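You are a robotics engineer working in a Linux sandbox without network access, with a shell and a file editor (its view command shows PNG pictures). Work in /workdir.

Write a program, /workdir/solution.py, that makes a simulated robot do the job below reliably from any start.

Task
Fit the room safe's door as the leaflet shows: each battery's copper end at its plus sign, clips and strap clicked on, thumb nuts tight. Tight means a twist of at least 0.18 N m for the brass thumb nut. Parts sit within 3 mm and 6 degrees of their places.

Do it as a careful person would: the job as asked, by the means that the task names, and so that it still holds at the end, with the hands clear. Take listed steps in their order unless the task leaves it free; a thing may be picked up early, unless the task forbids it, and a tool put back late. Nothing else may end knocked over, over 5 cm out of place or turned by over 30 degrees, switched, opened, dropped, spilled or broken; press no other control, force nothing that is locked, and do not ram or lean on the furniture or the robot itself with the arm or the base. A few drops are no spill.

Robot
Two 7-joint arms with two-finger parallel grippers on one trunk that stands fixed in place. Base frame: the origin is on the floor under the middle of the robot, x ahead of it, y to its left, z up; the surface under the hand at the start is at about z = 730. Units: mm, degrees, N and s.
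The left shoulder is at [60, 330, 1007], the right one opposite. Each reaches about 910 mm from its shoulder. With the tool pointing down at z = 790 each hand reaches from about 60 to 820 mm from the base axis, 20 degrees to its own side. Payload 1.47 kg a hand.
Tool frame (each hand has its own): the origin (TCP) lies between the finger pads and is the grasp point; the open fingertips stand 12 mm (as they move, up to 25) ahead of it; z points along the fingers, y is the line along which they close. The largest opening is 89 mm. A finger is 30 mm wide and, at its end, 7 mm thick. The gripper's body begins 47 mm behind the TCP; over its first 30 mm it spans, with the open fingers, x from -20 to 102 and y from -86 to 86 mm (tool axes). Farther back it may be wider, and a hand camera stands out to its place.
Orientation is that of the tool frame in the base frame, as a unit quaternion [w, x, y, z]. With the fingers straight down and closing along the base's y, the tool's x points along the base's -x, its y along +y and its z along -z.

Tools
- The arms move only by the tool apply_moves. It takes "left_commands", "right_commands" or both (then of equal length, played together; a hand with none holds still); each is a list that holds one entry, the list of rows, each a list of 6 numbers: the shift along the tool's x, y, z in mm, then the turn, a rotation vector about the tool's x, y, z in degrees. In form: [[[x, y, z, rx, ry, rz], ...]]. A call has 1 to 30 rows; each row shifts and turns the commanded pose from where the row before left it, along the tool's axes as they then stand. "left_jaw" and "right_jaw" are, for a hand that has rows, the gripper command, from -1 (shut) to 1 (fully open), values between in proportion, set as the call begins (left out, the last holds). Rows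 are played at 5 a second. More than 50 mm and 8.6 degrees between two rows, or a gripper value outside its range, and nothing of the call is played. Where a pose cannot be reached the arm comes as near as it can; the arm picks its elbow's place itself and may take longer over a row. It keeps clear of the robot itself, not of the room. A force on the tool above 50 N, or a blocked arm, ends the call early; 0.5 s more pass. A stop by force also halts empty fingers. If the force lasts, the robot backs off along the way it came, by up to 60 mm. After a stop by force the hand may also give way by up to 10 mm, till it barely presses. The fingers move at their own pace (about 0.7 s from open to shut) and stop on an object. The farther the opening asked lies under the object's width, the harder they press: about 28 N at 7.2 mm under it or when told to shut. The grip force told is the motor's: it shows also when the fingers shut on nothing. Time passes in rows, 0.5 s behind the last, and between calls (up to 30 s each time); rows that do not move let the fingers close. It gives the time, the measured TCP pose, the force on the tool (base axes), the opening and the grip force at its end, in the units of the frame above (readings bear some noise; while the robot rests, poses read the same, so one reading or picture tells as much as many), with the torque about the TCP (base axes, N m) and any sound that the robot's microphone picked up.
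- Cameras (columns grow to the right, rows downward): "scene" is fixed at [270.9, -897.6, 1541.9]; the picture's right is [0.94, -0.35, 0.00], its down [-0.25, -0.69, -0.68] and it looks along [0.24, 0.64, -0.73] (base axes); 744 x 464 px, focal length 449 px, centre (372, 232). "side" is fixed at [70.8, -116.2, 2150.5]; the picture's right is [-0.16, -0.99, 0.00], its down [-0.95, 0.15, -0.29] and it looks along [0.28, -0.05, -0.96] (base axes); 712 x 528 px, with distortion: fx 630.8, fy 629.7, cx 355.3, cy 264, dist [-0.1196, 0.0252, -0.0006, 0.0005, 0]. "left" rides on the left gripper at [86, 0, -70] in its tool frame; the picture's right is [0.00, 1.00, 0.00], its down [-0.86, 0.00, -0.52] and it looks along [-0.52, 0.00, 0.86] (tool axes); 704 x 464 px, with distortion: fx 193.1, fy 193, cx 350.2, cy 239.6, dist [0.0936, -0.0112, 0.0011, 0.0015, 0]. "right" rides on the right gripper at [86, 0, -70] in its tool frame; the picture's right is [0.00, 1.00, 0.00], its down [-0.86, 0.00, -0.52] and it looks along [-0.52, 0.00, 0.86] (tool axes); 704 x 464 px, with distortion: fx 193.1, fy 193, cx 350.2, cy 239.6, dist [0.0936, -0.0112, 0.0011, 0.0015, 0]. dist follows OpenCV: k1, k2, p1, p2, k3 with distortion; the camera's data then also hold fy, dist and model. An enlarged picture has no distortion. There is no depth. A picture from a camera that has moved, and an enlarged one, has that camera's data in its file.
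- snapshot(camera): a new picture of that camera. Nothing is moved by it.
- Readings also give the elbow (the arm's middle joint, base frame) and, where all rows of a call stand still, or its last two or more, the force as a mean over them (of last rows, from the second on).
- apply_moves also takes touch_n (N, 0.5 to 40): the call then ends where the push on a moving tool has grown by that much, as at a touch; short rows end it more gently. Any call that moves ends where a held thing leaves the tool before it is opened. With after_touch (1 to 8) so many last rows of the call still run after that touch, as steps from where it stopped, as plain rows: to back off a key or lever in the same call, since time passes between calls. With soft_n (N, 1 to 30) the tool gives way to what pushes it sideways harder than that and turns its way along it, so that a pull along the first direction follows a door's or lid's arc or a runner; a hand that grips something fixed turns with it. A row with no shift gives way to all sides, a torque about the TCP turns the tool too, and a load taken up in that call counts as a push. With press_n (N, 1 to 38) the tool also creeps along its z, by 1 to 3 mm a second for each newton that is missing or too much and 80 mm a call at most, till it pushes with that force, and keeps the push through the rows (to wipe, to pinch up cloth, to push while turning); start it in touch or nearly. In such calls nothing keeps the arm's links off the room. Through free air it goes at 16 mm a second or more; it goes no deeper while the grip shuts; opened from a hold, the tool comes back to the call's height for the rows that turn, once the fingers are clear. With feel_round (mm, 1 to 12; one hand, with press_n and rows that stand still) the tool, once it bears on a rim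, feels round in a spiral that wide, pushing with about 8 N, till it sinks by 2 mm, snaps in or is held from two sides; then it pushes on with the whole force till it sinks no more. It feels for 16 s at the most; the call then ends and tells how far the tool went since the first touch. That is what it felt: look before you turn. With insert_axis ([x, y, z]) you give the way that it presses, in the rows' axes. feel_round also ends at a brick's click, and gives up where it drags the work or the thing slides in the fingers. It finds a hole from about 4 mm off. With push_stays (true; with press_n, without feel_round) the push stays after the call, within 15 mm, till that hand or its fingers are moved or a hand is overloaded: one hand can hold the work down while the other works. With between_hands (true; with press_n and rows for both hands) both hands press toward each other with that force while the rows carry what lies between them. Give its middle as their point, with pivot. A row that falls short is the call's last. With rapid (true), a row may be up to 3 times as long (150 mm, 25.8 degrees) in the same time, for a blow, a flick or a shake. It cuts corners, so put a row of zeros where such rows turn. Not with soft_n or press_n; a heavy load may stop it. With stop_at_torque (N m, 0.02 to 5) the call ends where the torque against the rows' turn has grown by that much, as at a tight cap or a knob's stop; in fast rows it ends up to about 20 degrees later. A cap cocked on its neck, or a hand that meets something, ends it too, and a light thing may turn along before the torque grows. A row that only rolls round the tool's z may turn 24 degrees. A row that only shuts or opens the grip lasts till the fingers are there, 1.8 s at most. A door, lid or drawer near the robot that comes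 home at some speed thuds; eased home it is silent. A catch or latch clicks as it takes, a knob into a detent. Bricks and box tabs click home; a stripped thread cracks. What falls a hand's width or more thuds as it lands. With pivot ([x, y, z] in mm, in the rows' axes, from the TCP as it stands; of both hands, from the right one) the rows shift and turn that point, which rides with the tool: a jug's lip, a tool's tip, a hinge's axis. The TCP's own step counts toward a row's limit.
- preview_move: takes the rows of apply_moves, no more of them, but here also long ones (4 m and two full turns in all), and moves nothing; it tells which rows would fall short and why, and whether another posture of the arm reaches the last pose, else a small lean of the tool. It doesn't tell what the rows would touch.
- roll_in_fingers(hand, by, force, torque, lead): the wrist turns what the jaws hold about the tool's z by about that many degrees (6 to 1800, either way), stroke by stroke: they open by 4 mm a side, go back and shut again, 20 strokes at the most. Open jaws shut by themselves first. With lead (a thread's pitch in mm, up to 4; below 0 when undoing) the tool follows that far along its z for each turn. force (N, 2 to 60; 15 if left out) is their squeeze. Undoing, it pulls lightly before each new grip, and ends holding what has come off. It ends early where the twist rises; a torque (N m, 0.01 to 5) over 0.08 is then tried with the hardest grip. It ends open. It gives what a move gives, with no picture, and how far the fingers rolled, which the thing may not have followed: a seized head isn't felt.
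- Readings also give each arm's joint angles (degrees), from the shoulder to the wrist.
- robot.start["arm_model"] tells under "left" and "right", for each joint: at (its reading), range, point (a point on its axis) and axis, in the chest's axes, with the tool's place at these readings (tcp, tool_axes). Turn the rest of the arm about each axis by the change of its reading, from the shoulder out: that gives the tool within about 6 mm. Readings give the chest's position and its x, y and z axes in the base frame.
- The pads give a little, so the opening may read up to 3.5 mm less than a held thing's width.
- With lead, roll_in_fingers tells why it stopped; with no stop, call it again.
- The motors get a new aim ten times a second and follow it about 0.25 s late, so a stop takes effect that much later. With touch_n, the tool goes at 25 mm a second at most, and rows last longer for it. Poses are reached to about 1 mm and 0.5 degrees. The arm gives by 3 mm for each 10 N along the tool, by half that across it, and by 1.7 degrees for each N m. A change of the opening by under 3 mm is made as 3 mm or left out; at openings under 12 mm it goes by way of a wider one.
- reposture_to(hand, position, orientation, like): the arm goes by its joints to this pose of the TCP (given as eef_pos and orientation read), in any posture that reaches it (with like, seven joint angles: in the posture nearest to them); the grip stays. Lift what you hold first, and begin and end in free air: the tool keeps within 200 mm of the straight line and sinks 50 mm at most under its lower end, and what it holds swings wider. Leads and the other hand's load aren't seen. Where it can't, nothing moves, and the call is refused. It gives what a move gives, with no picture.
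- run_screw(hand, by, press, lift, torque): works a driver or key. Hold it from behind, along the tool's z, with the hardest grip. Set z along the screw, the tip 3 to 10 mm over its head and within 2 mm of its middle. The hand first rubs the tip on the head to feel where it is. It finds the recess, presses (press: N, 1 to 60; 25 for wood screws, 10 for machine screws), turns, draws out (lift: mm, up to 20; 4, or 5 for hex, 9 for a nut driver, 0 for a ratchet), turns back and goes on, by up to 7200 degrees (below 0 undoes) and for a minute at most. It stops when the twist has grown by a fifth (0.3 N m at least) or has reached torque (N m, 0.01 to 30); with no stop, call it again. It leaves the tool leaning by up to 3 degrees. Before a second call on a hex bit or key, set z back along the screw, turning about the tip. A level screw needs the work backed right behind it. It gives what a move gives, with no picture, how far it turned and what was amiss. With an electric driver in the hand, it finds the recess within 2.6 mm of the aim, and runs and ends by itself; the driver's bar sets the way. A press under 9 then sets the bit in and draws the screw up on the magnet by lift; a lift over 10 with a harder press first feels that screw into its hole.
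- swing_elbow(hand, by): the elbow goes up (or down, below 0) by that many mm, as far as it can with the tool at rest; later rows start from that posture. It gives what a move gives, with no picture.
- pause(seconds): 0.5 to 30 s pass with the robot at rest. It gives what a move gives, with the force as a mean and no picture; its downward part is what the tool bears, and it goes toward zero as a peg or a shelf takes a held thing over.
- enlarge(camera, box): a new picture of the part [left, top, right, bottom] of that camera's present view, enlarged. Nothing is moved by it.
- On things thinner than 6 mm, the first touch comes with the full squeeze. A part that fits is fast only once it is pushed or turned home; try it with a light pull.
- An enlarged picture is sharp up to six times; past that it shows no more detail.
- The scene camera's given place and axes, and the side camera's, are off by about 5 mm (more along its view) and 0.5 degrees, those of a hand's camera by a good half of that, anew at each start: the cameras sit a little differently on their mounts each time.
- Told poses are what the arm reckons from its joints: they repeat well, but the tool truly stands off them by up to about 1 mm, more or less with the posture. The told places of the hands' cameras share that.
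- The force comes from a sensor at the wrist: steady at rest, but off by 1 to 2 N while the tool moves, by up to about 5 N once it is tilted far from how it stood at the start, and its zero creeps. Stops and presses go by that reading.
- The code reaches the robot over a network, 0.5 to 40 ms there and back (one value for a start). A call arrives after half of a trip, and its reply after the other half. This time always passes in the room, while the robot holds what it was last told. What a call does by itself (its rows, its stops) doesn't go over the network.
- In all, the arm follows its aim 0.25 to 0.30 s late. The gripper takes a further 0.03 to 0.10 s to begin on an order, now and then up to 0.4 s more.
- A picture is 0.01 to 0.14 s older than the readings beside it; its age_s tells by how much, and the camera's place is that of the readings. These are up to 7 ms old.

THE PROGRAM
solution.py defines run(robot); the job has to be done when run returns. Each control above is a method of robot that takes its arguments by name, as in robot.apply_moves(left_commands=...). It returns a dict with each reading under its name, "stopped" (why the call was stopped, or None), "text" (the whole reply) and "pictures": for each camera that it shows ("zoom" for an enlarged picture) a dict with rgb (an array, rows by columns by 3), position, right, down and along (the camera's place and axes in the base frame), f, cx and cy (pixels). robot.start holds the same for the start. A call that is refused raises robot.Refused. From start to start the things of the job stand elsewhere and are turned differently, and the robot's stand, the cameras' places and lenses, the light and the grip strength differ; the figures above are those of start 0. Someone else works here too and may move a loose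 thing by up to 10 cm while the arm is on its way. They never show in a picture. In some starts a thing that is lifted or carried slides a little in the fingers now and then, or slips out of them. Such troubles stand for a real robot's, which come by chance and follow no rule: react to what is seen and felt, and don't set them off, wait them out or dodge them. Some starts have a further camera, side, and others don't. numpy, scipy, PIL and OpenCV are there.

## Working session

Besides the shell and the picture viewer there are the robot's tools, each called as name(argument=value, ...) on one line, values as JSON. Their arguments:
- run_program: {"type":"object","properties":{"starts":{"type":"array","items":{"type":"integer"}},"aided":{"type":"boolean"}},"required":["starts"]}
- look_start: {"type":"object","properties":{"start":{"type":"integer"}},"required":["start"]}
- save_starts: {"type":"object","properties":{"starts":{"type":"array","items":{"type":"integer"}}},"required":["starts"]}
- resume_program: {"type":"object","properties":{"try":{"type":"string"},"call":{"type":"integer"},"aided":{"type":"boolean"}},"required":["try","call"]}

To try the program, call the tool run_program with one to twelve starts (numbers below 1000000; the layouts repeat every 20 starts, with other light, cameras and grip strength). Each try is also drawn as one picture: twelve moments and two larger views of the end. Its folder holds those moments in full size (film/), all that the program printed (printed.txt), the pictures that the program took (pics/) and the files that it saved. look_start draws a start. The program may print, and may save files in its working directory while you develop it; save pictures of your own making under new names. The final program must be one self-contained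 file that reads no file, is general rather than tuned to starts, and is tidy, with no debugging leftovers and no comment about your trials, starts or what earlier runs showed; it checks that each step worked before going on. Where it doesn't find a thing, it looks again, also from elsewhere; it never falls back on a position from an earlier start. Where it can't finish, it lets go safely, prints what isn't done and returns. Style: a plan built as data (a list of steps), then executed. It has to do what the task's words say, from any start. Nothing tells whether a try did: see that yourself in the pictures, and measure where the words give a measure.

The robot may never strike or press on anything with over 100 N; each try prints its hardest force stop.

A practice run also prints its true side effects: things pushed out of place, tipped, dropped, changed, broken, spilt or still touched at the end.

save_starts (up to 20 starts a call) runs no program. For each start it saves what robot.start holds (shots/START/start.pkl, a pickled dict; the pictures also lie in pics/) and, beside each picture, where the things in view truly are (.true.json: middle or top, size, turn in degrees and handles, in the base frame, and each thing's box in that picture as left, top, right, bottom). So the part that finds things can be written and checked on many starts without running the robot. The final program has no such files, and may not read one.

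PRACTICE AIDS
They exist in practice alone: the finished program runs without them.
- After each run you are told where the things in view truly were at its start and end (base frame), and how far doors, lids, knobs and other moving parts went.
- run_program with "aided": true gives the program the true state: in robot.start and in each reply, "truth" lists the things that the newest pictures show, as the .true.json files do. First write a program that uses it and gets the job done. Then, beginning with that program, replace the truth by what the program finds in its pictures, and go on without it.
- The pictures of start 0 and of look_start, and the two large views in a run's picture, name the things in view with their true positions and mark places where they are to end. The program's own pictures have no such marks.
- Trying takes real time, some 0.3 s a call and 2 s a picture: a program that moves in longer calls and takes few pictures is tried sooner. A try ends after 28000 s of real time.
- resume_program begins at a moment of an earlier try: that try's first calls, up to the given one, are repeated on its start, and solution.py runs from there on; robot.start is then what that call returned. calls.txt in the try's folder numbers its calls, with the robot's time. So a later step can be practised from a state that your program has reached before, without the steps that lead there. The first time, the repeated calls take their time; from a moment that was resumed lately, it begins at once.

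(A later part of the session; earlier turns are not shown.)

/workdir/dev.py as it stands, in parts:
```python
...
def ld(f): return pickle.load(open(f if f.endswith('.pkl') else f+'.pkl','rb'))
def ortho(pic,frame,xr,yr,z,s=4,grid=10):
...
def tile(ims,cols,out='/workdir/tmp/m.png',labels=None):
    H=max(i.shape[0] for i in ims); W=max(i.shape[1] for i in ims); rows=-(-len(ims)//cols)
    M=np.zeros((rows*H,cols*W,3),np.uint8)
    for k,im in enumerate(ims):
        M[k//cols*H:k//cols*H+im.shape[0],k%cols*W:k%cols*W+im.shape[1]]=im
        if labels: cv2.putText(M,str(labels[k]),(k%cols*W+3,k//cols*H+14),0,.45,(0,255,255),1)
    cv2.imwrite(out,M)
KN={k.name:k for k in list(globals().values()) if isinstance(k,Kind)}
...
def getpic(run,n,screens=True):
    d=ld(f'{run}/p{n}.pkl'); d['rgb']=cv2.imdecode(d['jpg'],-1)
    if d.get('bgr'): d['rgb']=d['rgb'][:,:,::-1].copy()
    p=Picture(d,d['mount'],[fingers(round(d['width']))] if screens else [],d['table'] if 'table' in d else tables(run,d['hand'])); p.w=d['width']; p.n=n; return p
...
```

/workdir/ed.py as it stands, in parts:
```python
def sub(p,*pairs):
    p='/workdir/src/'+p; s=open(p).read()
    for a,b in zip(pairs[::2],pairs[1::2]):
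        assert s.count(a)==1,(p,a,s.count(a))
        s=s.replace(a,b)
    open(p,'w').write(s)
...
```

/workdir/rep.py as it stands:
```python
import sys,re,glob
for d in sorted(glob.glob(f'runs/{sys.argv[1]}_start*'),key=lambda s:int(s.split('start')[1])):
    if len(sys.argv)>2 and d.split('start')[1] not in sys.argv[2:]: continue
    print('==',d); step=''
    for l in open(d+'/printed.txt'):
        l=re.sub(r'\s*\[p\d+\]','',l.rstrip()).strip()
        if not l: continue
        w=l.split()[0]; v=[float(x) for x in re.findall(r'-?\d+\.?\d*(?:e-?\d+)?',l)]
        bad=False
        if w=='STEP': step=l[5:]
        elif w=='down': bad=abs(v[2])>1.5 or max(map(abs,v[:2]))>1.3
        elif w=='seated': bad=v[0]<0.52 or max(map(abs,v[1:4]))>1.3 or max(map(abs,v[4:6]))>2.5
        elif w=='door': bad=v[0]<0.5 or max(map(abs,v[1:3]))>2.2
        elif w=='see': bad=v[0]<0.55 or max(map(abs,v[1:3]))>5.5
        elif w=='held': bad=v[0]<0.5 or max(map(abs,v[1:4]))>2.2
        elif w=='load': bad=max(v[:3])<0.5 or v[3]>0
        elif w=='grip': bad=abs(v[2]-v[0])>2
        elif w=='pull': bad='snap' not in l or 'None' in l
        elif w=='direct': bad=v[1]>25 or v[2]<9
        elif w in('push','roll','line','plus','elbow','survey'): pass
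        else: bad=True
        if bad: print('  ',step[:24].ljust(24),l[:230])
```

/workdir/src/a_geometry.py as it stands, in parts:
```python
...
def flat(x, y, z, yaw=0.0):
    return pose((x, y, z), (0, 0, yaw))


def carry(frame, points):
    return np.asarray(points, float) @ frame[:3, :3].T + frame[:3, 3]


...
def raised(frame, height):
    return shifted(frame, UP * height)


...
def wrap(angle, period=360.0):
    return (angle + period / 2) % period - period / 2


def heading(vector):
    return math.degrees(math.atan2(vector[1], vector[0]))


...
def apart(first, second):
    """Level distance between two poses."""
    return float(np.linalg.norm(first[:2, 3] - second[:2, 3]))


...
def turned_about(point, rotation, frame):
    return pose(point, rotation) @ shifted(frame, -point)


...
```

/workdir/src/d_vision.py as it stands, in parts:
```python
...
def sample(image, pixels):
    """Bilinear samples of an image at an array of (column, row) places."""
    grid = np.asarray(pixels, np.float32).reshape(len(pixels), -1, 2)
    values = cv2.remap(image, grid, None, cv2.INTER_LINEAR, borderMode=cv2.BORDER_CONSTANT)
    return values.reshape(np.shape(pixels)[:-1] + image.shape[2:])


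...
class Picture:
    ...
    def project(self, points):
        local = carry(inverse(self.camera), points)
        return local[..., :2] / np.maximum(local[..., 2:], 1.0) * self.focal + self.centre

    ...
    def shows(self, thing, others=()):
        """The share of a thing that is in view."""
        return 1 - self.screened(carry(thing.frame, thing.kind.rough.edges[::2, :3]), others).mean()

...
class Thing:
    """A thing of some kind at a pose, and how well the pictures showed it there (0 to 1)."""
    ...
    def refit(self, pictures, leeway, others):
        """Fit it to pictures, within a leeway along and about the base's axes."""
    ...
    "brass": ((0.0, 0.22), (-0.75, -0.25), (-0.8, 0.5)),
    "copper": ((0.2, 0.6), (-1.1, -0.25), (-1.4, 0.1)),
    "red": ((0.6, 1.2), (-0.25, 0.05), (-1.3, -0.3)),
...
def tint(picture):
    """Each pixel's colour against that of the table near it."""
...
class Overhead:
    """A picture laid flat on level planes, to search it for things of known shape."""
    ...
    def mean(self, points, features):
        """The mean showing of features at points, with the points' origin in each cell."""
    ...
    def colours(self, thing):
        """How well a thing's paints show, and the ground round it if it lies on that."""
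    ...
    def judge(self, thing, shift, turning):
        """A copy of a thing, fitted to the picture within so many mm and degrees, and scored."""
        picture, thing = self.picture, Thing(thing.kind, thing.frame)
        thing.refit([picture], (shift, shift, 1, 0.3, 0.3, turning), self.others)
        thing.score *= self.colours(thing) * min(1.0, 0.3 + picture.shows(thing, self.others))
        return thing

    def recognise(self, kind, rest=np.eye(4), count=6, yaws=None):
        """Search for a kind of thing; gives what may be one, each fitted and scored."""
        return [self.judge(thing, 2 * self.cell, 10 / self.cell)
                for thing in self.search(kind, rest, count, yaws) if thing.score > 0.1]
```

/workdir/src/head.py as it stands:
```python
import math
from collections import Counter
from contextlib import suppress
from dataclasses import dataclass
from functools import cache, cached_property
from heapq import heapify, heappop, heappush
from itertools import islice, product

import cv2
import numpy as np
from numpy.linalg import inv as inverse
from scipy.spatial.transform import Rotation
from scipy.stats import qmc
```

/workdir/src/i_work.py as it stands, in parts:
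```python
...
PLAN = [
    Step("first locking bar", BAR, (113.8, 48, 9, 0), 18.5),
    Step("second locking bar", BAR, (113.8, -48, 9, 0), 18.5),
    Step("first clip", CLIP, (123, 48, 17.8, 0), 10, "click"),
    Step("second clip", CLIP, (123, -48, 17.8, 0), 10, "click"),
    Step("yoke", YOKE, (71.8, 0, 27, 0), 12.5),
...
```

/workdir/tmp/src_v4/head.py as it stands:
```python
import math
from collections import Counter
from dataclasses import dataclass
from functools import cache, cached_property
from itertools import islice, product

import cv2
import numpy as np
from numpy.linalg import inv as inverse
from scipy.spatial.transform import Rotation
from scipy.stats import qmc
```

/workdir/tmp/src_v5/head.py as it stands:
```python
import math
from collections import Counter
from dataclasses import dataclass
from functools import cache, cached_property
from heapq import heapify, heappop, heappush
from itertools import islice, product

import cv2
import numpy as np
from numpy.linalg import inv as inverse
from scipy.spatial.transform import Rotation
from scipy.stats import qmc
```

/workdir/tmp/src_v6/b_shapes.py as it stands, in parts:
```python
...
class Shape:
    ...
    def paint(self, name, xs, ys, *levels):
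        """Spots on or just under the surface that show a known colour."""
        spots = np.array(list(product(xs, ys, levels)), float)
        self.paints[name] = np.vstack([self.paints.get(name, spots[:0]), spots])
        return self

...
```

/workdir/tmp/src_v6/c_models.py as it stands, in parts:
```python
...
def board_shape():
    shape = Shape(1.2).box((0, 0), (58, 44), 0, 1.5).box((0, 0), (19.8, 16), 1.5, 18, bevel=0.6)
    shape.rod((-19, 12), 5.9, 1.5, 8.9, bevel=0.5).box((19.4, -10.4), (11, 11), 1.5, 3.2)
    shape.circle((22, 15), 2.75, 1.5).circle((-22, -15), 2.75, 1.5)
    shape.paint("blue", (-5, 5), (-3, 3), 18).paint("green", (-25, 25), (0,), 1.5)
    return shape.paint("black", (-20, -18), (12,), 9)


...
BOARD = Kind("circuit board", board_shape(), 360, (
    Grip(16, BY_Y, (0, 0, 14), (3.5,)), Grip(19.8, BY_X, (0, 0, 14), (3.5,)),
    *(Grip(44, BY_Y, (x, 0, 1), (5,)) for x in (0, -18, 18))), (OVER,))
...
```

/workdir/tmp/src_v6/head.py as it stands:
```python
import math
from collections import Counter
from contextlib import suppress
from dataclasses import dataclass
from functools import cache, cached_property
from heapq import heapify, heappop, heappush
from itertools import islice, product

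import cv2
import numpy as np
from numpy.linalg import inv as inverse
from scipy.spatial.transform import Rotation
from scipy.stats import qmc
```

```bash
cd /workdir; python rep.py 020 | grep -v ' seated \| door ' | cut -c1-200 | head -120
```

```text
== runs/020_start23
   first clip 103.2         down [ 0.34 -0.76  1.75] [0.6, 0.3, 0.2]
   second clip 128.7        down [ 0.28 -0.55  1.57] [0.2, 0.2, 0.2]
   yoke 152.0               see yoke 0.09 [-3.84 -0.54 -0.  ] [ 0.    0.   -1.88]
   yoke 152.0               yoke: the yoke isn't where it was
   yoke 154.6               identify yoke [(0.78, array([ 424., -591.,  736.]), 0), (0.73, array([ 426., -591.,  738.]), 0), (0.38, array([ 429., -593.,  737.]), 180)]
   yoke 154.6               identify yoke [(0.77, array([ 424., -591.,  738.]), 0), (0.5, array([ 424., -600.,  738.]), 0), (0.45, array([ 424., -604.,  738.]), 0)]
   small gear 261.2         see small gear 0.52 [-1.3   1.84 -0.12] [-0.   -0.    2.87]
   large gear 279.2         see large gear 0.53 [-0.35  1.72  0.01] [-0.   -0.    2.45]
   battery 2 352.2          load 0.31 0.85 0.83 1 [ 0.02 -0.05 -1.87] [-0.    0.01  0.56] 50.0
   gear bridge 461.5        down [0.44 0.31 1.64] [0.0, -0.6, 0.8]
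   first thumb nut 488.5    first thumb nut: the right arm didn't get there (stopped in row 5 (right hand): the held thing left the tool; the commanded pose is now the measured one)
   first thumb nut 496.9    identify thumb nut [(0.25, array([ 578., -469.,  750.]), 19), (0.24, array([ 585., -460.,  753.]), 11), (0.22, array([ 577., -465.,  747.]), 3)]
   first thumb nut 496.9    identify thumb nut [(0.74, array([ 358., -616.,  737.]), 0), (0.71, array([ 358., -616.,  740.]), 180), (0.24, array([ 357., -617.,  735.]), 11)]
   second thumb nut 744.8   second thumb nut: the right arm didn't get there (stopped in row 6 (right hand): the held thing left the tool; the commanded pose is now the measured one)
   second thumb nut 753.0   identify thumb nut [(0.83, array([ 521., -452.,  736.]), 180), (0.71, array([ 522., -451.,  737.]), 0), (0.43, array([ 524., -455.,  739.]), 0)]
   second thumb nut 753.0   identify thumb nut [(0.67, array([ 521., -452.,  736.]), 180), (0.32, array([ 521., -451.,  737.]), 0), (0.3, array([ 521., -452.,  733.]), 0)]
   second thumb nut 753.0   ferry right 25.2 170 14 450.4 [ 527.53 -476.03  746.11] 107.0 pick 10.0 put 63.0
   second thumb nut 753.0   identify thumb nut [(0.44, array([ 535., -477.,  739.]), 180), (0.24, array([ 536., -476.,  745.]), 18), (0.23, array([ 535., -480.,  744.]), 90)]
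   second thumb nut 753.0   identify thumb nut [(0.6, array([ 531., -479.,  742.]), 90), (0.59, array([ 534., -477.,  742.]), 90), (0.24, array([ 535., -477.,  739.]), 180)]
   second thumb nut 753.0   ferry right 25.2 70 14 73.3 [ 531.91 -491.54  731.55] 15.0 pick 20.0 put 55.0
   second thumb nut 753.0   unwind [-38.5, 35.5, 32.9, 82.2, 160.0, -68.2, -152.9] [239.0, -435.9, 1220.1] [506.1, -476.9, 913.5]
   second thumb nut 753.0   identify thumb nut [(0.84, array([ 531., -491.,  739.]), 180), (0.83, array([ 531., -491.,  735.]), 0), (0.33, array([ 531., -491.,  737.]), 171)]
   second thumb nut 753.0   identify thumb nut [(0.72, array([ 532., -491.,  737.]), 0), (0.62, array([ 532., -491.,  740.]), 178), (0.56, array([ 531., -491.,  737.]), 180)]
   small gear 1125.3        MEM 545 MB cpu 232
== runs/020_start26
   second locking bar 81.8  down [0.06 0.14 1.61] [0.0, -0.8, -1.8]
   first clip 107.3         down [0.34 0.4  2.24] [0.0, -0.3, 0.6]
   second clip 133.3        down [0.3  0.09 1.77] [0.0, -0.2, 0.5]
   yoke 156.4               see yoke 0.0 [-2.96 -0.03 -0.  ] [ 0.    0.   -0.85]
   yoke 156.4               yoke: the yoke isn't where it was
   yoke 161.2               identify yoke [(0.73, array([ 341., -398.,  737.]), 0), (0.39, array([ 341., -400.,  724.]), 180), (0.35, array([ 341., -401.,  741.]), 180)]
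   yoke 161.2               identify yoke [(0.73, array([ 343., -399.,  738.]), 0), (0.43, array([ 345., -401.,  739.]), 180), (0.41, array([ 349., -411.,  737.]), 180)]
   motor 252.4              see motor 0.53 [-1.4  -0.71 -0.23] [ 0.    0.02 -0.6 ]
   battery 1 327.7          down [ 0.94 -0.34  5.93] [-0.1, 0.8, 0.6]
   battery 1 327.7          again [ 0.84 -0.64  5.73] [-1.2, 2.1, 9.5]
   battery 1 327.7          felt [-0.76  2.06  0.43] [-0.3, 0.0, 1.0] ['time: 347.4', 'the left tool went since the first touch: [-1.4, 2.8, -5.2]', 'stopped in row 3 (left hand): it sank and bears ag
   battery 2 349.4          down [ 0.39 -0.22  5.41] [-0.6, 0.7, 1.0]
   battery 2 349.4          again [ 0.39 -0.32  5.11] [-2.3, 2.8, 9.3]
   battery 2 349.4          felt [-0.91  1.78 -0.19] [0.1, -0.3, 0.9] ['time: 369.1', 'the left tool went since the first touch: [-1.0, 2.4, -5.3]', 'stopped in row 3 (left hand): it sank and bears ag
   gear bridge 445.4        see gear bridge 0.84 [ 6.1   0.92 -0.17] [-0.04 -0.01 -0.25]
   first thumb nut 469.6    see thumb nut 0.74 [ 5.98  1.01 -0.04] [-0.   -0.01 -0.  ]
   first thumb nut 469.6    down [1.29 0.53 1.51] [0.6, -0.3, 1.0]
   small gear 808.2         MEM 528 MB cpu 105
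== runs/020_start30
   first clip 102.1         down [-0.12  0.06  1.54] [-0.1, 0.3, 0.8]
   battery 4 323.1          down [ 0.12 -0.59  2.61] [-0.1, 0.4, 0.6]
   second thumb nut 570.0   MEM 525 MB cpu 53
== runs/020_start32
   first clip 102.8         grip 33.6 14 23.7 0.1 [-0.1, 0.0, -0.1] [-28.6, 30.9, -11.0, 112.9, 9.2, 37.0, -39.6]
   first clip 102.8         first clip: the fingers didn't close on the clip
   first clip 110.8         identify clip [(0.75, array([ 460., -612.,  738.]), 0), (0.61, array([ 460., -612.,  738.]), 180), (0.56, array([ 460., -612.,  738.]), 90)]
   first clip 110.8         identify clip [(0.81, array([ 460., -612.,  737.]), 0), (0.61, array([ 460., -611.,  736.]), 90), (0.42, array([ 460., -612.,  737.]), 180)]
   second thumb nut 639.9   down [0.11 0.07 5.08] [-0.4, 0.0, -0.7]
   second thumb nut 639.9   again [0.31 0.07 4.98] [0.2, 0.0, 0.2]
   second thumb nut 639.9   felt [ 1.11 -1.03  0.98] [-0.1, -1.3, 0.5] ['time: 659.2', 'the right tool went since the first touch: [-0.1, -0.8, -0.2]', 'stopped in row 3 (right hand): it sank and bear
   battery 4 825.8          MEM 526 MB cpu 77
== runs/020_start36
   first locking bar 8.4    grip 18 14 7.0 0.0 [0.4, -0.3, 0.5] [-33.9, 5.5, 5.6, 151.6, -1.6, 22.8, -87.0]
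   first locking bar 8.4    first locking bar: the fingers didn't close on the locking bar
   first locking bar 69.2   identify locking bar [(0.74, array([ 345., -614.,  744.]), 0), (0.48, array([ 343., -612.,  738.]), 90), (0.48, array([ 353., -618.,  737.]), 90)]
   first locking bar 69.2   identify locking bar [(0.71, array([ 345., -615.,  744.]), 0), (0.65, array([ 340., -612.,  739.]), 90), (0.62, array([ 351., -618.,  739.]), 90)]
   second clip 190.8        down [-0.05 -0.12  8.23] [0.1, -0.6, 0.9]
   second clip 190.8        again [-0.15 -0.02  1.33] [-0.5, -1.2, 1.8]
   battery 4 412.8          down [ 0.18 -0.52  5.45] [-0.5, 0.3, 1.0]
   battery 4 412.8          again [ 0.08 -0.42  5.05] [-2.6, 1.6, 8.6]
   battery 4 412.8          felt [1.58 1.88 4.75] [-5.5, -5.1, 8.8] ['time: 454.7', 'the left tool went since the first touch: [1.7, 2.1, -0.4]']
   battery 4 412.8          missed [-3.53  6.88  6.61] [-0.1  -0.02  0.35] time: 457.6 | left_eef_pos: [444.8, -101.5, 808.8] | left_orientation: [0.003, 0.041, 0.999, 0.0] | left_contact_force: [-0.1
   battery 4 412.8          down [-0.37 -0.51  5.34] [-0.4, 0.2, 1.3]
   battery 4 412.8          again [-0.17 -0.31  5.04] [-2.6, 1.9, 8.6]
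   battery 4 412.8          felt [-2.87  0.49  4.84] [-3.0, 2.2, 9.6] ['time: 480.2', 'the left tool went since the first touch: [-2.8, 0.8, -0.4]']
   battery 4 412.8          down [ 0.15 -0.82  5.05] [0.7, -1.0, -1.1]
   battery 4 412.8          again [ 0.05 -0.82  4.95] [-1.9, 1.1, 6.8]
   battery 4 412.8          felt [-3.15  0.78  4.45] [1.3, -3.2, 7.0] ['time: 505.1', 'the left tool went since the first touch: [-3.3, 1.7, -0.2]']
   battery 4 412.8          battery 4: the battery doesn't go in
   battery 4 507.0          missed [1.22 2.95 4.42] [-0.68  0.47 -1.26] time: 509.7 | left_eef_pos: [435.5, -99.9, 810.9] | left_orientation: [-0.005, 0.011, 1.0, 0.006] | left_contact_force: [-0.1, 0
   second thumb nut 779.7   MEM 528 MB cpu 96
== runs/020_start37
   first locking bar 8.8    see locking bar 0.51 [-1.34 -1.   -0.06] [-0.01 -0.01 -2.25]
   second locking bar 84.2  see locking bar 0.05 [-0.23  6.91  0.01] [-0.    0.   -2.62]
   second locking bar 84.2  second locking bar: the locking bar isn't where it was
   second locking bar 88.2  identify locking bar [(0.72, array([ 433., -504.,  745.]), 0), (0.68, array([ 427., -500.,  736.]), 90), (0.66, array([ 428., -501.,  739.]), 90)]
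   second locking bar 88.2  identify locking bar [(0.63, array([ 433., -504.,  745.]), 0), (0.58, array([ 428., -501.,  739.]), 90), (0.55, array([ 439., -507.,  739.]), 90)]
   first clip 170.8         down [0.8  0.54 1.89] [-0.1, 0.1, 1.6]
   second clip 195.7        down [ 0.53 -0.95  1.85] [-0.5, -0.1, 1.3]
   motor 256.5              ferry left 24 0 14 14.5 [360.44  38.89 729.8 ] 0.0 pick 0.0 put 0.0
   battery 4 415.9          ferry right 14 0 14 44.7 [600.37 -81.54 730.  ] 0.0 pick 0.0 put 0.0
   battery strap 455.1      load 0.71 0.83 0.87 1 [ 0.07 -0.26  0.57] [ 0.11 -0.   -0.25] 18.0
   second thumb nut 669.2   MEM 528 MB cpu 107
== runs/020_start38
   first locking bar 9.1    load 0.47 0.37 0.49 0 [0. 0. 0.] [ 0.  0. -0.] 18.1
   first locking bar 9.1    down [0.02 0.15 1.62] [-0.7, -0.3, -2.5]
   second locking bar 83.1  down [ 0.44 -0.25  2.25] [-0.4, -0.1, -2.0]
   second clip 135.2        load 0.11 0.9 0.9 1 [-0.01  0.   -3.63] [-0.    0.03  0.32] 33.6
   large gear 241.9         load 0.26 0.64 0.62 1 [0.01 0.02 0.06] [-0.02 -0.01 -4.75] 13.2
   battery 3 333.4          load 0.22 0.79 0.83 1 [-0.   -0.07 -1.93] [-0.    0.01  0.68] 50.0
   battery 4 349.7          ferry left 14 30 14 75.2 [ 630.42 -174.67  730.  ] 0.0 pick 30.0 put 30.0
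   battery 4 349.7          down [0.8  0.81 5.37] [-0.1, -0.4, 0.7]
   battery 4 349.7          again [-0.4  -0.89  0.17] [0.5, -0.3, 0.0]
   gear bridge 432.0        see gear bridge 0.06 [ 4.51 -0.21  0.01] [-0.   -0.    4.63]
   gear bridge 432.0        gear bridge: the gear bridge isn't where it was
   gear bridge 441.3        identify gear bridge [(0.8, array([ 367., -420.,  738.]), 0), (0.39, array([ 367., -419.,  729.]), 180), (0.38, array([ 366., -419.,  724.]), 180)]
   gear bridge 441.3        identify gear bridge [(0.77, array([ 369., -420.,  739.]), 0), (0.39, array([ 368., -419.,  725.]), 180), (0.3, array([ 366., -419.,  726.]), 171)]
   first thumb nut 528.3    down [0.88 0.54 4.7 ] [-0.5, -0.8, 0.6]
   first thumb nut 528.3    again [ 0.68 -1.36  0.7 ] [-2.1, -3.2, 8.8]
   second thumb nut 694.1   down [0.25 0.02 3.09] [-1.8, -1.4, -0.5]
   second thumb nut 694.1   again [ 0.05 -0.28 -0.21] [-1.0, -0.7, 0.2]
   small gear 881.2         MEM 523 MB cpu 121
== runs/020_start39
   second locking bar 81.8  grip 18 14 7.2 0.0 [0.0, 0.0, 0.2] [-70.0, -17.1, 32.2, 174.7, 24.9, 22.0, 4.5]
   second locking bar 81.8  second locking bar: the fingers didn't close on the locking bar
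   second locking bar 90.0  identify locking bar [(0.7, array([ 270., -589.,  745.]), 0), (0.66, array([ 271., -588.,  746.]), 0), (0.62, array([ 264., -592.,  738.]), 90)]
   second locking bar 90.0  identify locking bar [(0.67, array([ 270., -590.,  745.]), 0), (0.62, array([ 276., -587.,  739.]), 90), (0.62, array([ 265., -592.,  739.]), 90)]
   large gear 284.4         grip 47.45 14 44.5 16.8 [0.0, -0.1, 0.2] [10.6, -18.4, 20.8, 175.4, 10.6, 32.5, -13.1]
   battery 1 324.4          down [0.1  0.59 5.76] [-0.3, 0.1, 0.2]
   battery 1 324.4          again [-0.4  -0.81  0.06] [-0.3, 0.3, -0.3]
   second thumb nut 613.2   down [0.13 0.61 3.18] [0.1, 0.1, 0.2]
   second thumb nut 613.2   again [0.53 0.11 0.28] [-0.8, 0.0, 1.3]
   large gear 795.9         MEM 530 MB cpu 104
```

```bash
cd /workdir && awk '/STEP battery 1/,/STEP battery 3/' runs/020_start26/printed.txt | cut -c1-210; awk '/STEP battery 4/,/STEP battery strap/' runs/020_start36/printed.txt | cut -c1-190 | head -70; cat s2.py
```

```text
STEP battery 1 327.7
 direct left 50 0 14 1.6 [426.77 -54.42 741.39] 0.0 pick 0.0 put 0.0
  [p70]  see battery 0.88 [-2.41  2.55  0.17] [0.   0.   0.33]
  grip 50 14 50.5 25.3 [-0.3, 0.5, -0.1] [36.9, -8.4, 5.9, 169.3, 2.4, 19.3, -3.4]
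  [p71]  held 0.94 moved [ 0.07 -0.15 -0.07] [0.   0.02 0.24]
  [p72]  load 0.86 0.87 0.87 0 [0. 0. 0.] [0. 0. 0.] 50.5
  door 0.81 [ 1.78 -1.37 -0.59] [ 0.12 -0.03 -0.2 ] 728.99
  line 39.13
  [p73]  load 0.83 0.84 0.87 0 [-0.  0.  0.] [ 0.  0. -0.] 50.5
  door 0.69 [ 0.14 -0.19  0.45] [ 0.05 -0.01  0.09] 729.33
  line 1.03
  down [ 0.94 -0.34  5.93] [-0.1, 0.8, 0.6] 
  again [ 0.84 -0.64  5.73] [-1.2, 2.1, 9.5] 
  felt [-0.76  2.06  0.43] [-0.3, 0.0, 1.0] ['time: 347.4', 'the left tool went since the first touch: [-1.4, 2.8, -5.2]', 'stopped in row 3 (left hand): it sank and bears again, or is held from two sides; the 
  [p74]  door 0.76 [-0.93  0.63  0.03] [ 0.04 -0.02  0.04] 729.36
  seated 0.89 [-0.61  0.23  0.1 ] [-0.07  0.36 -0.18]
STEP battery 2 349.4
 direct left 50 0 14 1.9 [403.96 -55.44 741.15] 0.0 pick 0.0 put 0.0
  [p75]  see battery 0.9 [ 0.63 -4.11 -0.15] [-0.    0.01 -0.2 ]
  grip 50 14 50.0 24.8 [-0.4, 0.7, 0.3] [18.3, 41.4, 0.0, 93.2, 0.0, 45.6, 16.9]
  [p76]  held 0.92 moved [ 0.26 -0.82 -0.13] [-0.    0.02 -0.34]
  [p77]  load 0.88 0.88 0.89 0 [ 0.  0. -0.] [-0. -0. -0.] 50.0
  door 0.8 [-0.44  0.94 -0.05] [-0.02 -0.03 -0.  ] 729.3
  line 39.84
  [p78]  load 0.81 0.83 0.86 0 [-0.  0.  0.] [ 0. -0. -0.] 50.0
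  door 0.76 [ 0.69 -0.94  0.36] [ 0.06 -0.01 -0.02] 729.6
  line 1.62
  down [ 0.39 -0.22  5.41] [-0.6, 0.7, 1.0] 
  again [ 0.39 -0.32  5.11] [-2.3, 2.8, 9.3] 
  felt [-0.91  1.78 -0.19] [0.1, -0.3, 0.9] ['time: 369.1', 'the left tool went since the first touch: [-1.0, 2.4, -5.3]', 'stopped in row 3 (left hand): it sank and bears again, or is held from two sides; the 
  [p79]  door 0.73 [-0.77 -0.47 -0.57] [ 0.06 -0.01  0.01] 729.0
  seated 0.87 [ 0.75 -0.16 -0.15] [ 0.03  0.35 -0.14]
STEP battery 3 371.4
STEP battery 4 412.8
 direct left 50 0 14 18.5 [ 437.09 -108.91  741.35] 0.0 pick 0.0 put 0.0
  [p85]  see battery 0.92 [0.1  0.67 0.03] [ 0.    0.01 -0.23]
  grip 50 14 50.0 24.6 [0.1, -0.2, 0.8] [28.9, 62.4, -7.6, 56.3, 7.7, 62.0, 9.8]
  [p86]  held 0.91 moved [ 0.53  0.77 -0.44] [-0.01  0.03  0.1 ]
  [p87]  load 0.8 0.81 0.85 0 [ 0. -0.  0.] [0. 0. 0.] 50.0
  door 0.79 [-1.27  0.66 -0.47] [-0.01  0.08  0.03] 729.08
  line 38.02
  [p88]  load 0.86 0.85 0.86 0 [-0.  0.  0.] [ 0. -0. -0.] 50.0
  door 0.78 [ 0.    0.01 -0.29] [ 0.04  0.02 -0.01] 728.94
  line 1.0
  down [ 0.18 -0.52  5.45] [-0.5, 0.3, 1.0] 
  again [ 0.08 -0.42  5.05] [-2.6, 1.6, 8.6] 
  felt [1.58 1.88 4.75] [-5.5, -5.1, 8.8] ['time: 454.7', 'the left tool went since the first touch: [1.7, 2.1, -0.4]']
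  missed [-3.53  6.88  6.61] [-0.1  -0.02  0.35] time: 457.6 | left_eef_pos: [444.8, -101.5, 808.8] | left_orientation: [0.003, 0.041, 0.999, 0.0] | left_contact_force: [-0.1, -0.1, 0.1] | l
  [p89]  load 0.81 0.81 0.85 0 [0. 0. 0.] [ 0. -0. -0.] 50.0
  door 0.73 [-3.44  1.19  0.06] [-0.01  0.08 -0.67] 729.03
  line 41.19
  [p90]  load 0.86 0.86 0.84 0 [0. 0. 0.] [ 0.  0. -0.] 50.0
  door 0.78 [ 0.18  0.21 -0.13] [ 0.04  0.02 -0.  ] 729.05
  line 0.59
  down [-0.37 -0.51  5.34] [-0.4, 0.2, 1.3] 
  again [-0.17 -0.31  5.04] [-2.6, 1.9, 8.6] 
  felt [-2.87  0.49  4.84] [-3.0, 2.2, 9.6] ['time: 480.2', 'the left tool went since the first touch: [-2.8, 0.8, -0.4]']
  [p91]  load 0.81 0.8 0.81 0 [ 0. -0.  0.] [-0.  0.  0.] 50.3
  door 0.71 [-1.22 -2.53 -0.3 ] [-0.01  0.07  0.56] 728.78
  line 36.71
  [p92]  load 0.86 0.85 0.85 0 [0. 0. 0.] [ 0. -0.  0.] 50.3
  door 0.73 [ 0.2  -0.24 -0.07] [0.03 0.02 0.09] 728.84
  line 0.77
  down [ 0.15 -0.82  5.05] [0.7, -1.0, -1.1] 
  again [ 0.05 -0.82  4.95] [-1.9, 1.1, 6.8] 
  felt [-3.15  0.78  4.45] [1.3, -3.2, 7.0] ['time: 505.1', 'the left tool went since the first touch: [-3.3, 1.7, -0.2]']
battery 4: the battery doesn't go in
STEP battery 4 507.0
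  missed [1.22 2.95 4.42] [-0.68  0.47 -1.26] time: 509.7 | left_eef_pos: [435.5, -99.9, 810.9] | left_orientation: [-0.005, 0.011, 1.0, 0.006] | left_contact_force: [-0.1, 0.1, -0.1] | left
  [p93]  load 0.88 0.89 0.89 0 [ 0. -0.  0.] [0. 0. 0.] 50.0
 direct right 50 0 14 2.7 [ 436.83 -103.3   740.68] 0.0 pick 0.0 put 0.0
  [p94]  see battery 0.88 [-0.27 -0.99  0.1 ] [-0.    0.01  0.05]
  grip 50 14 50.3 25.0 [0.6, -0.7, 1.7] [38.8, 24.6, 3.4, 122.6, -2.5, 32.8, -91.3]
  [p95]  held 0.88 moved [ 0.39  0.58 -0.12] [-0.01  0.02  0.03]
  [p96]  load 0.87 0.88 0.87 0 [ 0. -0.  0.] [0. 0. 0.] 50.3
  door 0.81 [-0.2  -2.68  0.34] [0.03 0.04 0.47] 729.22
  line 38.79
  [p97]  load 0.84 0.84 0.83 0 [-0.  0.  0.] [-0.  0. -0.] 50.3
  door 0.75 [ 0.08 -0.02  0.25] [0.04 0.04 0.12] 729.48
  line 0.73
  down [ 0.05  0.27 -0.01] [0.7, -0.6, 0.0] 
  [p98]  door 0.86 [-0.03  0.04 -0.15] [ 0.05  0.03 -0.02] 729.37
  seated 0.84 [ 0.41  0.45 -0.19] [-0.12  0.6   0.7 ]
  [p99]  [p100]  door 0.85 [-0.37 -0.47  0.07] [-0.03  0.1   0.04] 729.44
  seated 0.81 [-0.17  0.    0.97] [-0.92 -0.26  0.01]
  door 0.86 [-0.   -0.    0.13] [-0.03  0.1   0.  ] 729.43
  seated 0.59 [-0.76  0.25 -0.53] [-0.   -1.3  -0.02]
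  door 0.86 [-0.    0.    0.15] [-0.03  0.11 -0.  ] 729.42
  seated 0.75 [-0.33 -0.05  0.85] [ 0.31  0.15 -0.27]
  door 0.86 [-0.   -0.    0.16] [-0.03  0.11  0.  ] 729.42
  seated 0.58 [0.17 0.33 0.07] [ 0.32 -0.38 -0.52]
  door 0.86 [-0.   -0.    0.16] [-0.03  0.11  0.  ] 729.42
  seated 0.86 [0.19 0.57 0.11] [-0.01 -0.05  0.2 ]
  door 0.85 [ 0.76  0.44 -0.01] [-0.02  0.04 -0.02] 729.26
  seated 0.71 [-0.03  0.22 -0.91] [-0.37  0.88  0.  ]
  door 0.85 [ 0.02 -0.01 -0.05] [-0.02  0.04  0.  ] 729.27
  seated 0.77 [0.36 0.41 0.69] [-0.57 -0.29  0.07]
  door 0.85 [-0.   -0.   -0.05] [-0.02  0.04 -0.  ] 729.27
  seated 0.54 [ 0.03  0.4  -0.06] [-0.49 -0.11 -0.54]
  door 0.85 [ 0.   -0.   -0.06] [-0.02  0.04 -0.  ] 729.27
  seated 0.61 [-0.28  0.48 -0.59] [-0.04 -0.14  0.28]
  door 0.85 [-0.   -0.   -0.06] [-0.02  0.04 -0.  ] 729.27
  seated 0.83 [ 0.03 -0.06 -0.53] [-0.15 -0.27  0.15]
from dev import *
# overlays of log entries by picture number: cols scale RUN/START:n,n
cols=int(sys.argv[1]); k=float(sys.argv[2]); ims=[];lab=[]
for a in sys.argv[3:]:
    r,ns=a.split(':'); run='runs/%s_start%s'%tuple(r.split('/')); L=ld(run+'/log.pkl')
    for n in ns.split(','):
        p=getpic(run,int(n)); es=[e for e in L if e['n']==int(n) and e['tag']!='search']
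        ims.append(cv2.resize(overlay(p,[(KN[e['kind']].shape,e['frame']) for e in es]),None,fx=k,fy=k,interpolation=cv2.INTER_AREA)); lab.append(r+' p'+n+' '+','.join(e['tag'] for e in es))
tile(ims,cols,labels=lab)
```

```bash
cd /workdir && python s2.py 2 1 020/26:73,78 020/36:88,90 && cp tmp/m.png tmp/m1.png; grep -n "" runs/020_start38/printed.txt | awk '/STEP circuit/,/STEP battery 1/' | cut -c1-150
```

```text
138:STEP circuit board 270.2
139: direct left 19.8 0 14 9.6 [ 442.29 -130.62  740.25] 0.0 pick 0.0 put 0.0
140:  [p57]  see circuit board 0.56 [-0.1  -1.49 -0.15] [ 0.01  0.02 -0.3 ]
141:  grip 19.8 14 20.0 28.0 [0.3, 0.0, -0.4] [-1.7, 45.9, 5.5, 84.4, -5.1, 49.8, -113.1]
142:  [p58]  held 0.62 moved [-0.03 -0.34 -0.23] [-0.03  0.01  0.25]
143:  [p59]  load 0.53 0.58 0.66 0 [-0.  0.  0.] [0. 0. 0.] 20.0
144:  door 0.78 [-0.34 -0.18 -0.65] [-0.01  0.01  0.08] 728.6
145:  line 38.99
146:  [p60]  load 0.49 0.53 0.59 0 [0. 0. 0.] [ 0.  0. -0.] 20.0
147:  door 0.76 [ 0.08 -0.14  0.11] [ 0.01 -0.01 -0.  ] 728.72
148:  line 0.59
149:  down [ 1.15 -0.3   0.76] [0.3, 0.1, 0.1] 
150:  [p61]  door 0.79 [-0.08 -0.06 -0.05] [-0.    0.01  0.04] 728.65
151:  seated 0.61 [-0.55 -0.63  0.05] [ 0.07 -0.06  0.16]
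152:STEP battery 1 297.5
```

View /workdir/tmp/m1.png

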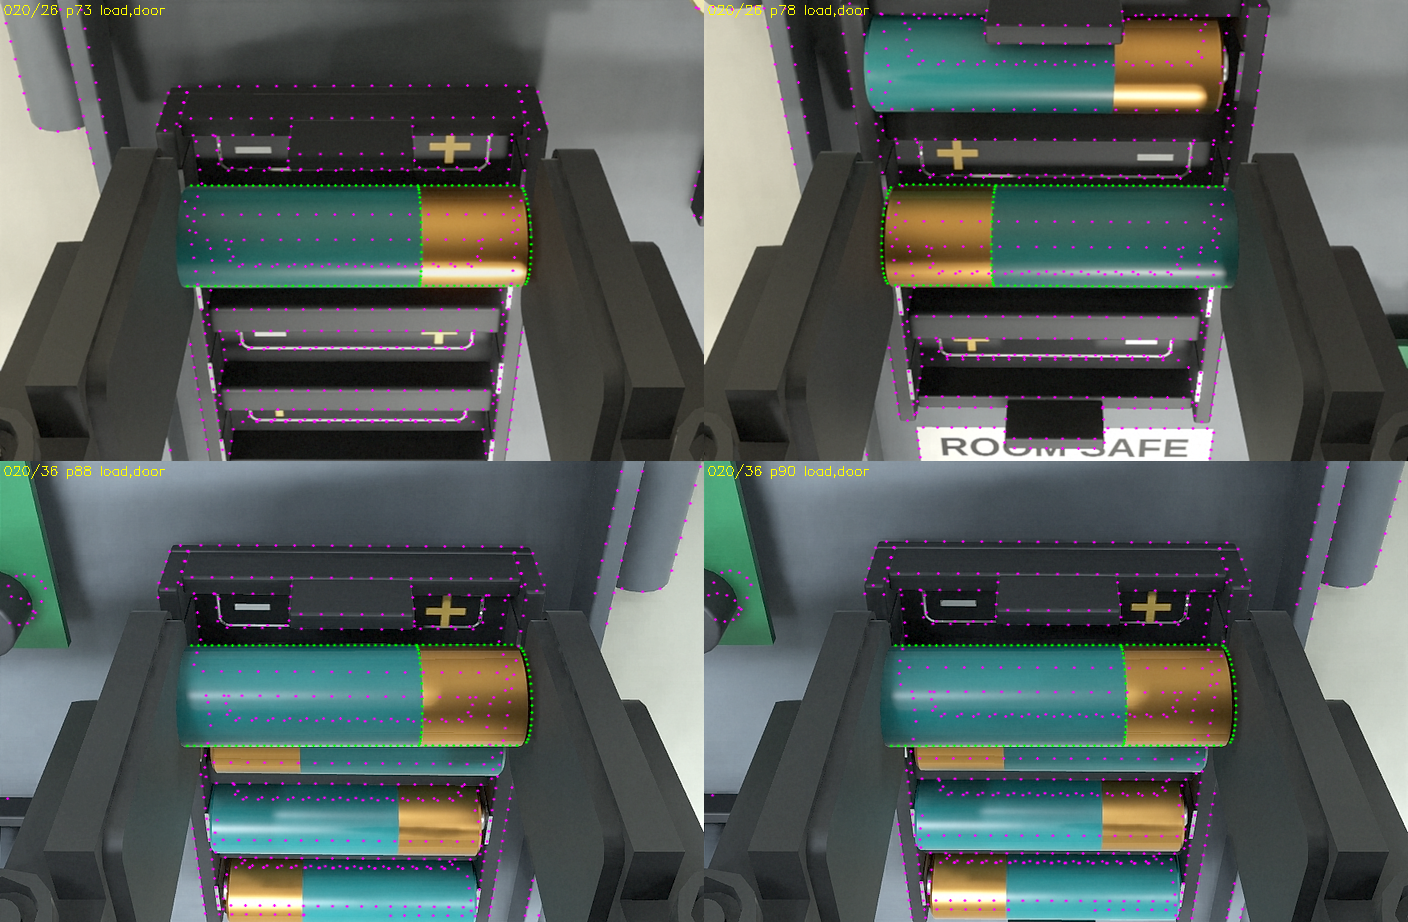

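```bash
cd /workdir && cat > t17.py <<'EOF'
from dev import *
for run in sorted(glob.glob('runs/0[12][05]_start*')+glob.glob('runs/017_start*')):
    out=[]
    for e in ld(run+'/log.pkl'):
        if e['tag'] in('see','seated') and e['kind']=='circuit board':
            p=getpic(run,e['n']); k=KN[e['kind']]; o=Overhead(p,2,(),e['frame'][:3,3],30); r=[]
            for a in (0,180):
                t=Thing(k,e['frame']@turned_about(k.middle,(0,0,a),np.eye(4))); t.refit([p],(1.5,1.5,1,.3,.3,1),()); t2=Thing(k,raised(t.frame,0)); r+=[t.score,o.colours(t)]
            out.append('%s %.2f/%.2f %.2f/%.2f'%(e['tag'][:4],*r))
    print(run[5:],' | '.join(out[:4]))
EOF
OMP_NUM_THREADS=1 python t17.py; python s2.py 3 .7 020/38:57,61,2,1 020/39:1,2
```

```text
Traceback (most recent call last):
  File "/workdir/t17.py", line 4, in <module>
    for e in ld(run+'/log.pkl'):
             ~~^^^^^^^^^^^^^^^^
  File "/workdir/dev.py", line 5, in ld
    def ld(f): return pickle.load(open(f if f.endswith('.pkl') else f+'.pkl','rb'))
                                  ~~~~^^^^^^^^^^^^^^^^^^^^^^^^^^^^^^^^^^^^^^^^^^^^
FileNotFoundError: [Errno 2] No such file or directory: 'runs/010_start14/log.pkl'
```

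View /workdir/tmp/m.png

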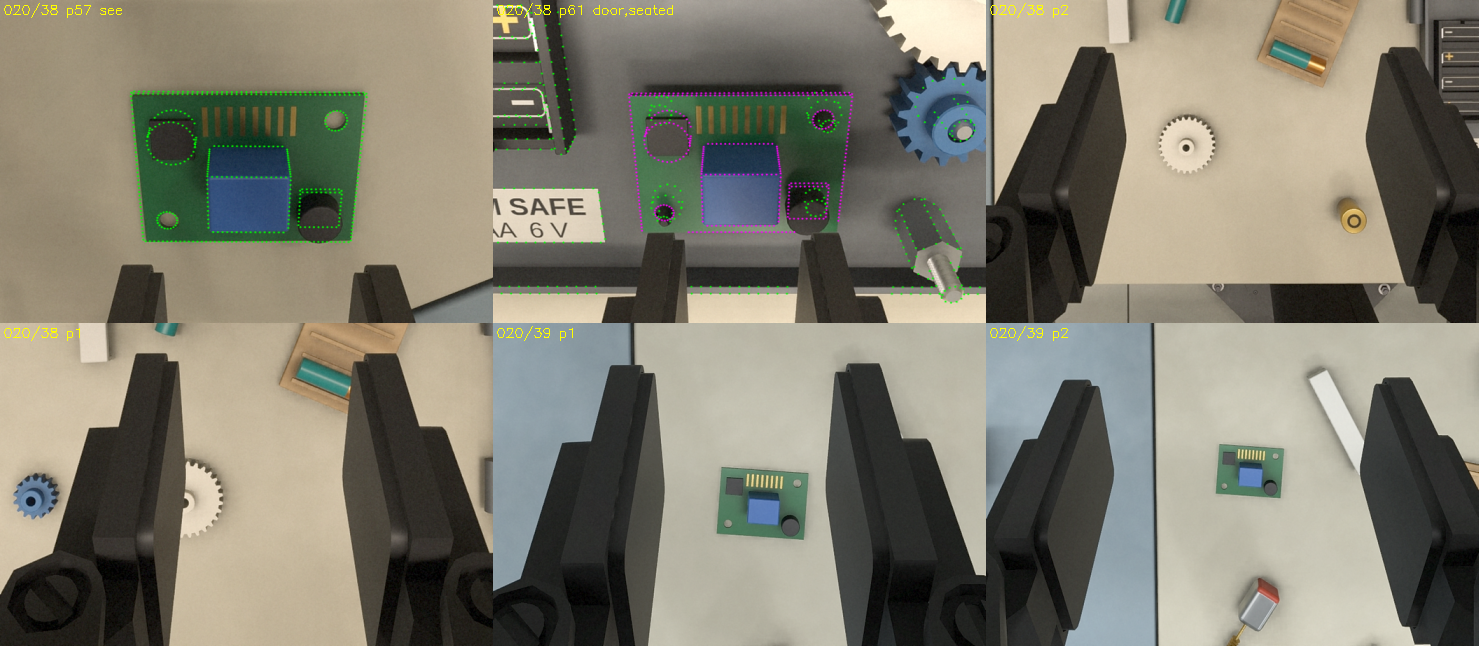

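```bash
cd /workdir && cat > t18.py <<'EOF'
from dev import *
ims=[]
for run,flip in (('runs/020_start38',180),('runs/020_start39',0),('runs/020_start30',0)):
    e=[e for e in ld(run+'/log.pkl') if e['tag']=='see' and e['kind']=='circuit board'][0]
    p=getpic(run,e['n']); t=Thing(BOARD,e['frame']@flat(0,0,0,flip)); t.refit([p],(1.5,1.5,1,.3,.3,1),()); print(t.score)
    ims.append(ortho(p,t.frame,(-32,32),(-25,25),1.5,8,5))
    T=tint(p)
    xs=np.arange(-16,16,.1); pr=sample(T,p.project(carry(t.frame,np.c_[xs,0*xs-15,0*xs+1.5])))[:,0]; m=pr>(pr.max()+pr.min())/2; print(xs[1:][m[1:]!=m[:-1]])
    x=xs[pr.argmax()]; ys=np.arange(-21.5,-8.5,.1); pr=sample(T,p.project(carry(t.frame,np.c_[0*ys+x,ys,0*ys+1.5]))); m=pr[:,0]>(pr[:,0].max()+pr[:,0].min())/2; print(ys[1:][m[1:]!=m[:-1]],pr[m].mean(0),pr[~m].mean(0))
tile(ims,3)
EOF
OMP_NUM_THREADS=1 python t18.py
```

```text
0.7232682234639003
[-12.2 -10.3  -9.   -7.2  -5.7  -4.   -2.5  -0.9   0.8   2.2   3.9   5.3   7.1   8.6  10.2  11.8  14.1]
[-19.  -10.5] [ 0.14 -0.51 -0.47] [-0.75 -0.27 -0.83]
0.8426359995419274
[-12.5 -10.5  -9.3  -7.2  -6.1  -4.   -3.   -0.8   0.2   2.4   3.4   5.6   6.7   8.8  10.   11.9  13.4]
[-19.3 -10.5] [ 0.16 -0.51 -0.06] [-0.46 -0.17 -0.76]
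0.8741007008979557
[-12.2 -10.3  -9.1  -6.9  -6.   -3.8  -2.7  -0.6   0.4   2.6   3.6   5.8   6.8   8.9  10.   12.2  14.8]
[-19.2 -10.6] [ 0.13 -0.51  0.1 ] [-0.29 -0.09 -0.46]
```

View /workdir/tmp/m.png

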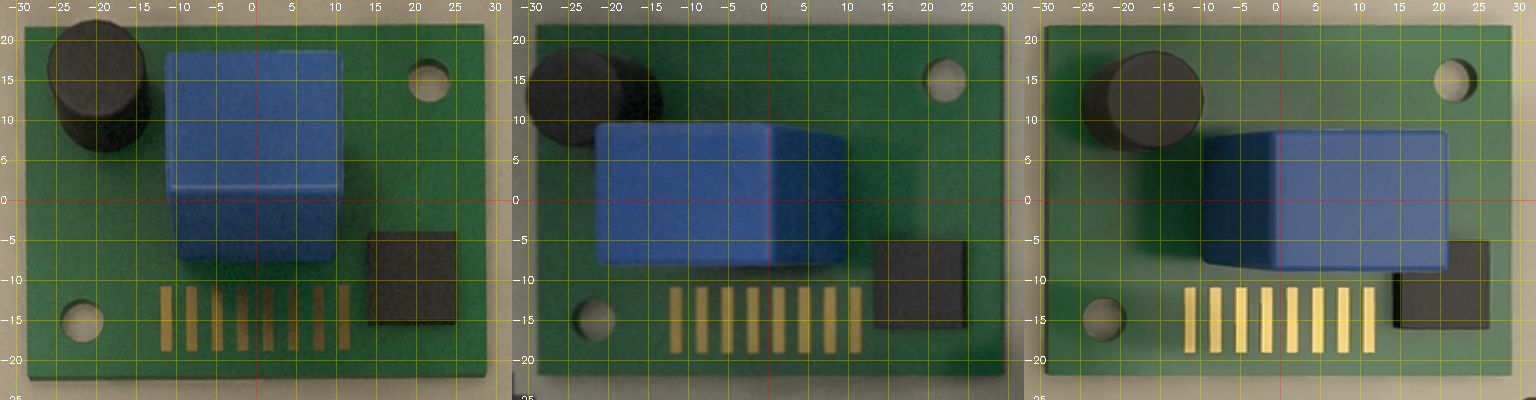

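```bash
cd /workdir && python - <<'EOF'
from ed import *
sub('c_models.py','''    shape.paint("blue", (-5, 5), (-3, 3), 18).paint("green", (-25, 25), (0,), 1.5)
    return shape.paint("black", (-20, -18), (12,), 9)''','''    shape.paint("blue", (-5, 5), (-3, 3), 18).paint("black", (-20, -18), (12,), 9)
    shape.paint("green", (-25, 25), (0,), 1.5).paint("green", (-8, -1.6, 8), (16,), 1.5)
    return shape.paint("gilt", (-8, -1.6, 8), (-17, -14), 1.5)''')
sub('d_vision.py','''    "copper":''','''    "gilt": ((-0.15, 0.25), (-0.75, -0.2), (-0.9, 0.4)),
    "copper":''')
EOF
cat > t17.py <<'EOF'
from dev import *
import collections
R=collections.defaultdict(list)
for run in sorted(glob.glob('runs/020_start*')+glob.glob('runs/017_start1*')):
    for e in ld(run+'/log.pkl'):
        if e['tag'] in('see','seated') and e['kind'] in('circuit board','battery'):
            p=getpic(run,e['n']); k=KN[e['kind']]; r=[]
            others=[(KN[n].rough,f) for n,f in e['things']]+[([s.kind for s in PLAN if s.name==n][0].rough,f) for n,f in e['fitted'] if apart(f,e['frame'])>4 or 'strap' in n]
            o=Overhead(p,2,others)
            for a in (0,180):
                r.append(o.judge(Thing(k,e['frame']@turned_about(k.middle,(0,0,a),np.eye(4))),1,1).score)
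            R[e['kind'],e['tag']].append((round(float(r[1]/max(r[0],1e-3)),2),round(float(r[0]),2),run[5:].replace('_start','/'),e['n']))
for k,v in R.items(): v.sort(reverse=True); print(k,len(v),v[:7],'low',sorted(x[1] for x in v)[:5])
EOF
OMP_NUM_THREADS=1 python t17.py & 
cat > t19.py <<'EOF'
from dev import *
import t3
# board orientation margins in survey pictures
for run in sorted(glob.glob('runs/020_start*')):
    L=ld(run+'/log.pkl'); e=[e for e in L if e['tag']=='door'][0]; f=[F for n,F in e['things'] if n=='circuit board'][0]; out=[]
    for n in range(3,11):
        p=getpic(run,n)
        if p.w>80 and p.shows(Thing(BOARD,f))>0.9:
            o=Overhead(p,2); out.append([round(float(o.judge(Thing(BOARD,f@flat(0,0,0,a)),4,5).score),2) for a in (0,180)]); r=max(o.recognise(BOARD),key=lambda t:t.score,default=None); out[-1].append(r and round(abs(wrap(heading(r.frame[:3,0])-heading(f[:3,0])))))
    print(run[5:],out)
EOF
OMP_NUM_THREADS=1 python t19.py; wait
```

```text
020_start23 [[0.84, 0.22, 0], [0.77, 0.1, 0]]
020_start26 [[0.48, 0.03, 1]]
020_start30 [[0.88, 0.47, 0]]
020_start32 [[0.9, 0.28, 0], [0.87, 0.13, 0]]
020_start36 [[0.87, 0.33, 0]]
020_start37 [[0.83, 0.33, 0], [0.82, 0.16, 0]]
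020_start38 [[0.11, 0.63, 179]]
020_start39 [[0.89, 0.18, 0]]
('circuit board', 'see') 12 [(2.58, 0.27, '020/38', 57), (0.2, 0.86, '020/32', 65), (0.15, 0.88, '020/30', 57), (0.15, 0.83, '017/1', 62), (0.12, 0.87, '017/14', 57), (0.11, 0.87, '020/23', 65), (0.11, 0.79, '020/26', 65)] low [0.27, 0.79, 0.83, 0.84, 0.85]
('circuit board', 'seated') 22 [(6.81, 0.11, '020/38', 114), (6.36, 0.12, '020/38', 101), (2.64, 0.29, '020/38', 61), (0.38, 0.37, '017/15', 69), (0.36, 0.41, '020/32', 69), (0.27, 0.35, '017/14', 61), (0.24, 0.39, '020/36', 69)] low [0.11, 0.12, 0.29, 0.35, 0.37]
('battery', 'see') 51 [(0.12, 0.9, '020/37', 73), (0.12, 0.69, '017/15', 86), (0.11, 0.85, '020/39', 85), (0.11, 0.78, '017/15', 94), (0.11, 0.72, '020/37', 88), (0.1, 0.92, '020/36', 75), (0.1, 0.91, '020/37', 78)] low [0.69, 0.72, 0.74, 0.78, 0.78]
('battery', 'seated') 102 [(0.26, 0.15, '020/23', 119), (0.24, 0.19, '020/32', 111), (0.23, 0.16, '020/32', 111), (0.23, 0.16, '020/23', 151), (0.22, 0.18, '020/39', 111), (0.22, 0.15, '020/30', 103), (0.21, 0.17, '020/26', 111)] low [0.15, 0.15, 0.15, 0.16, 0.16]
```

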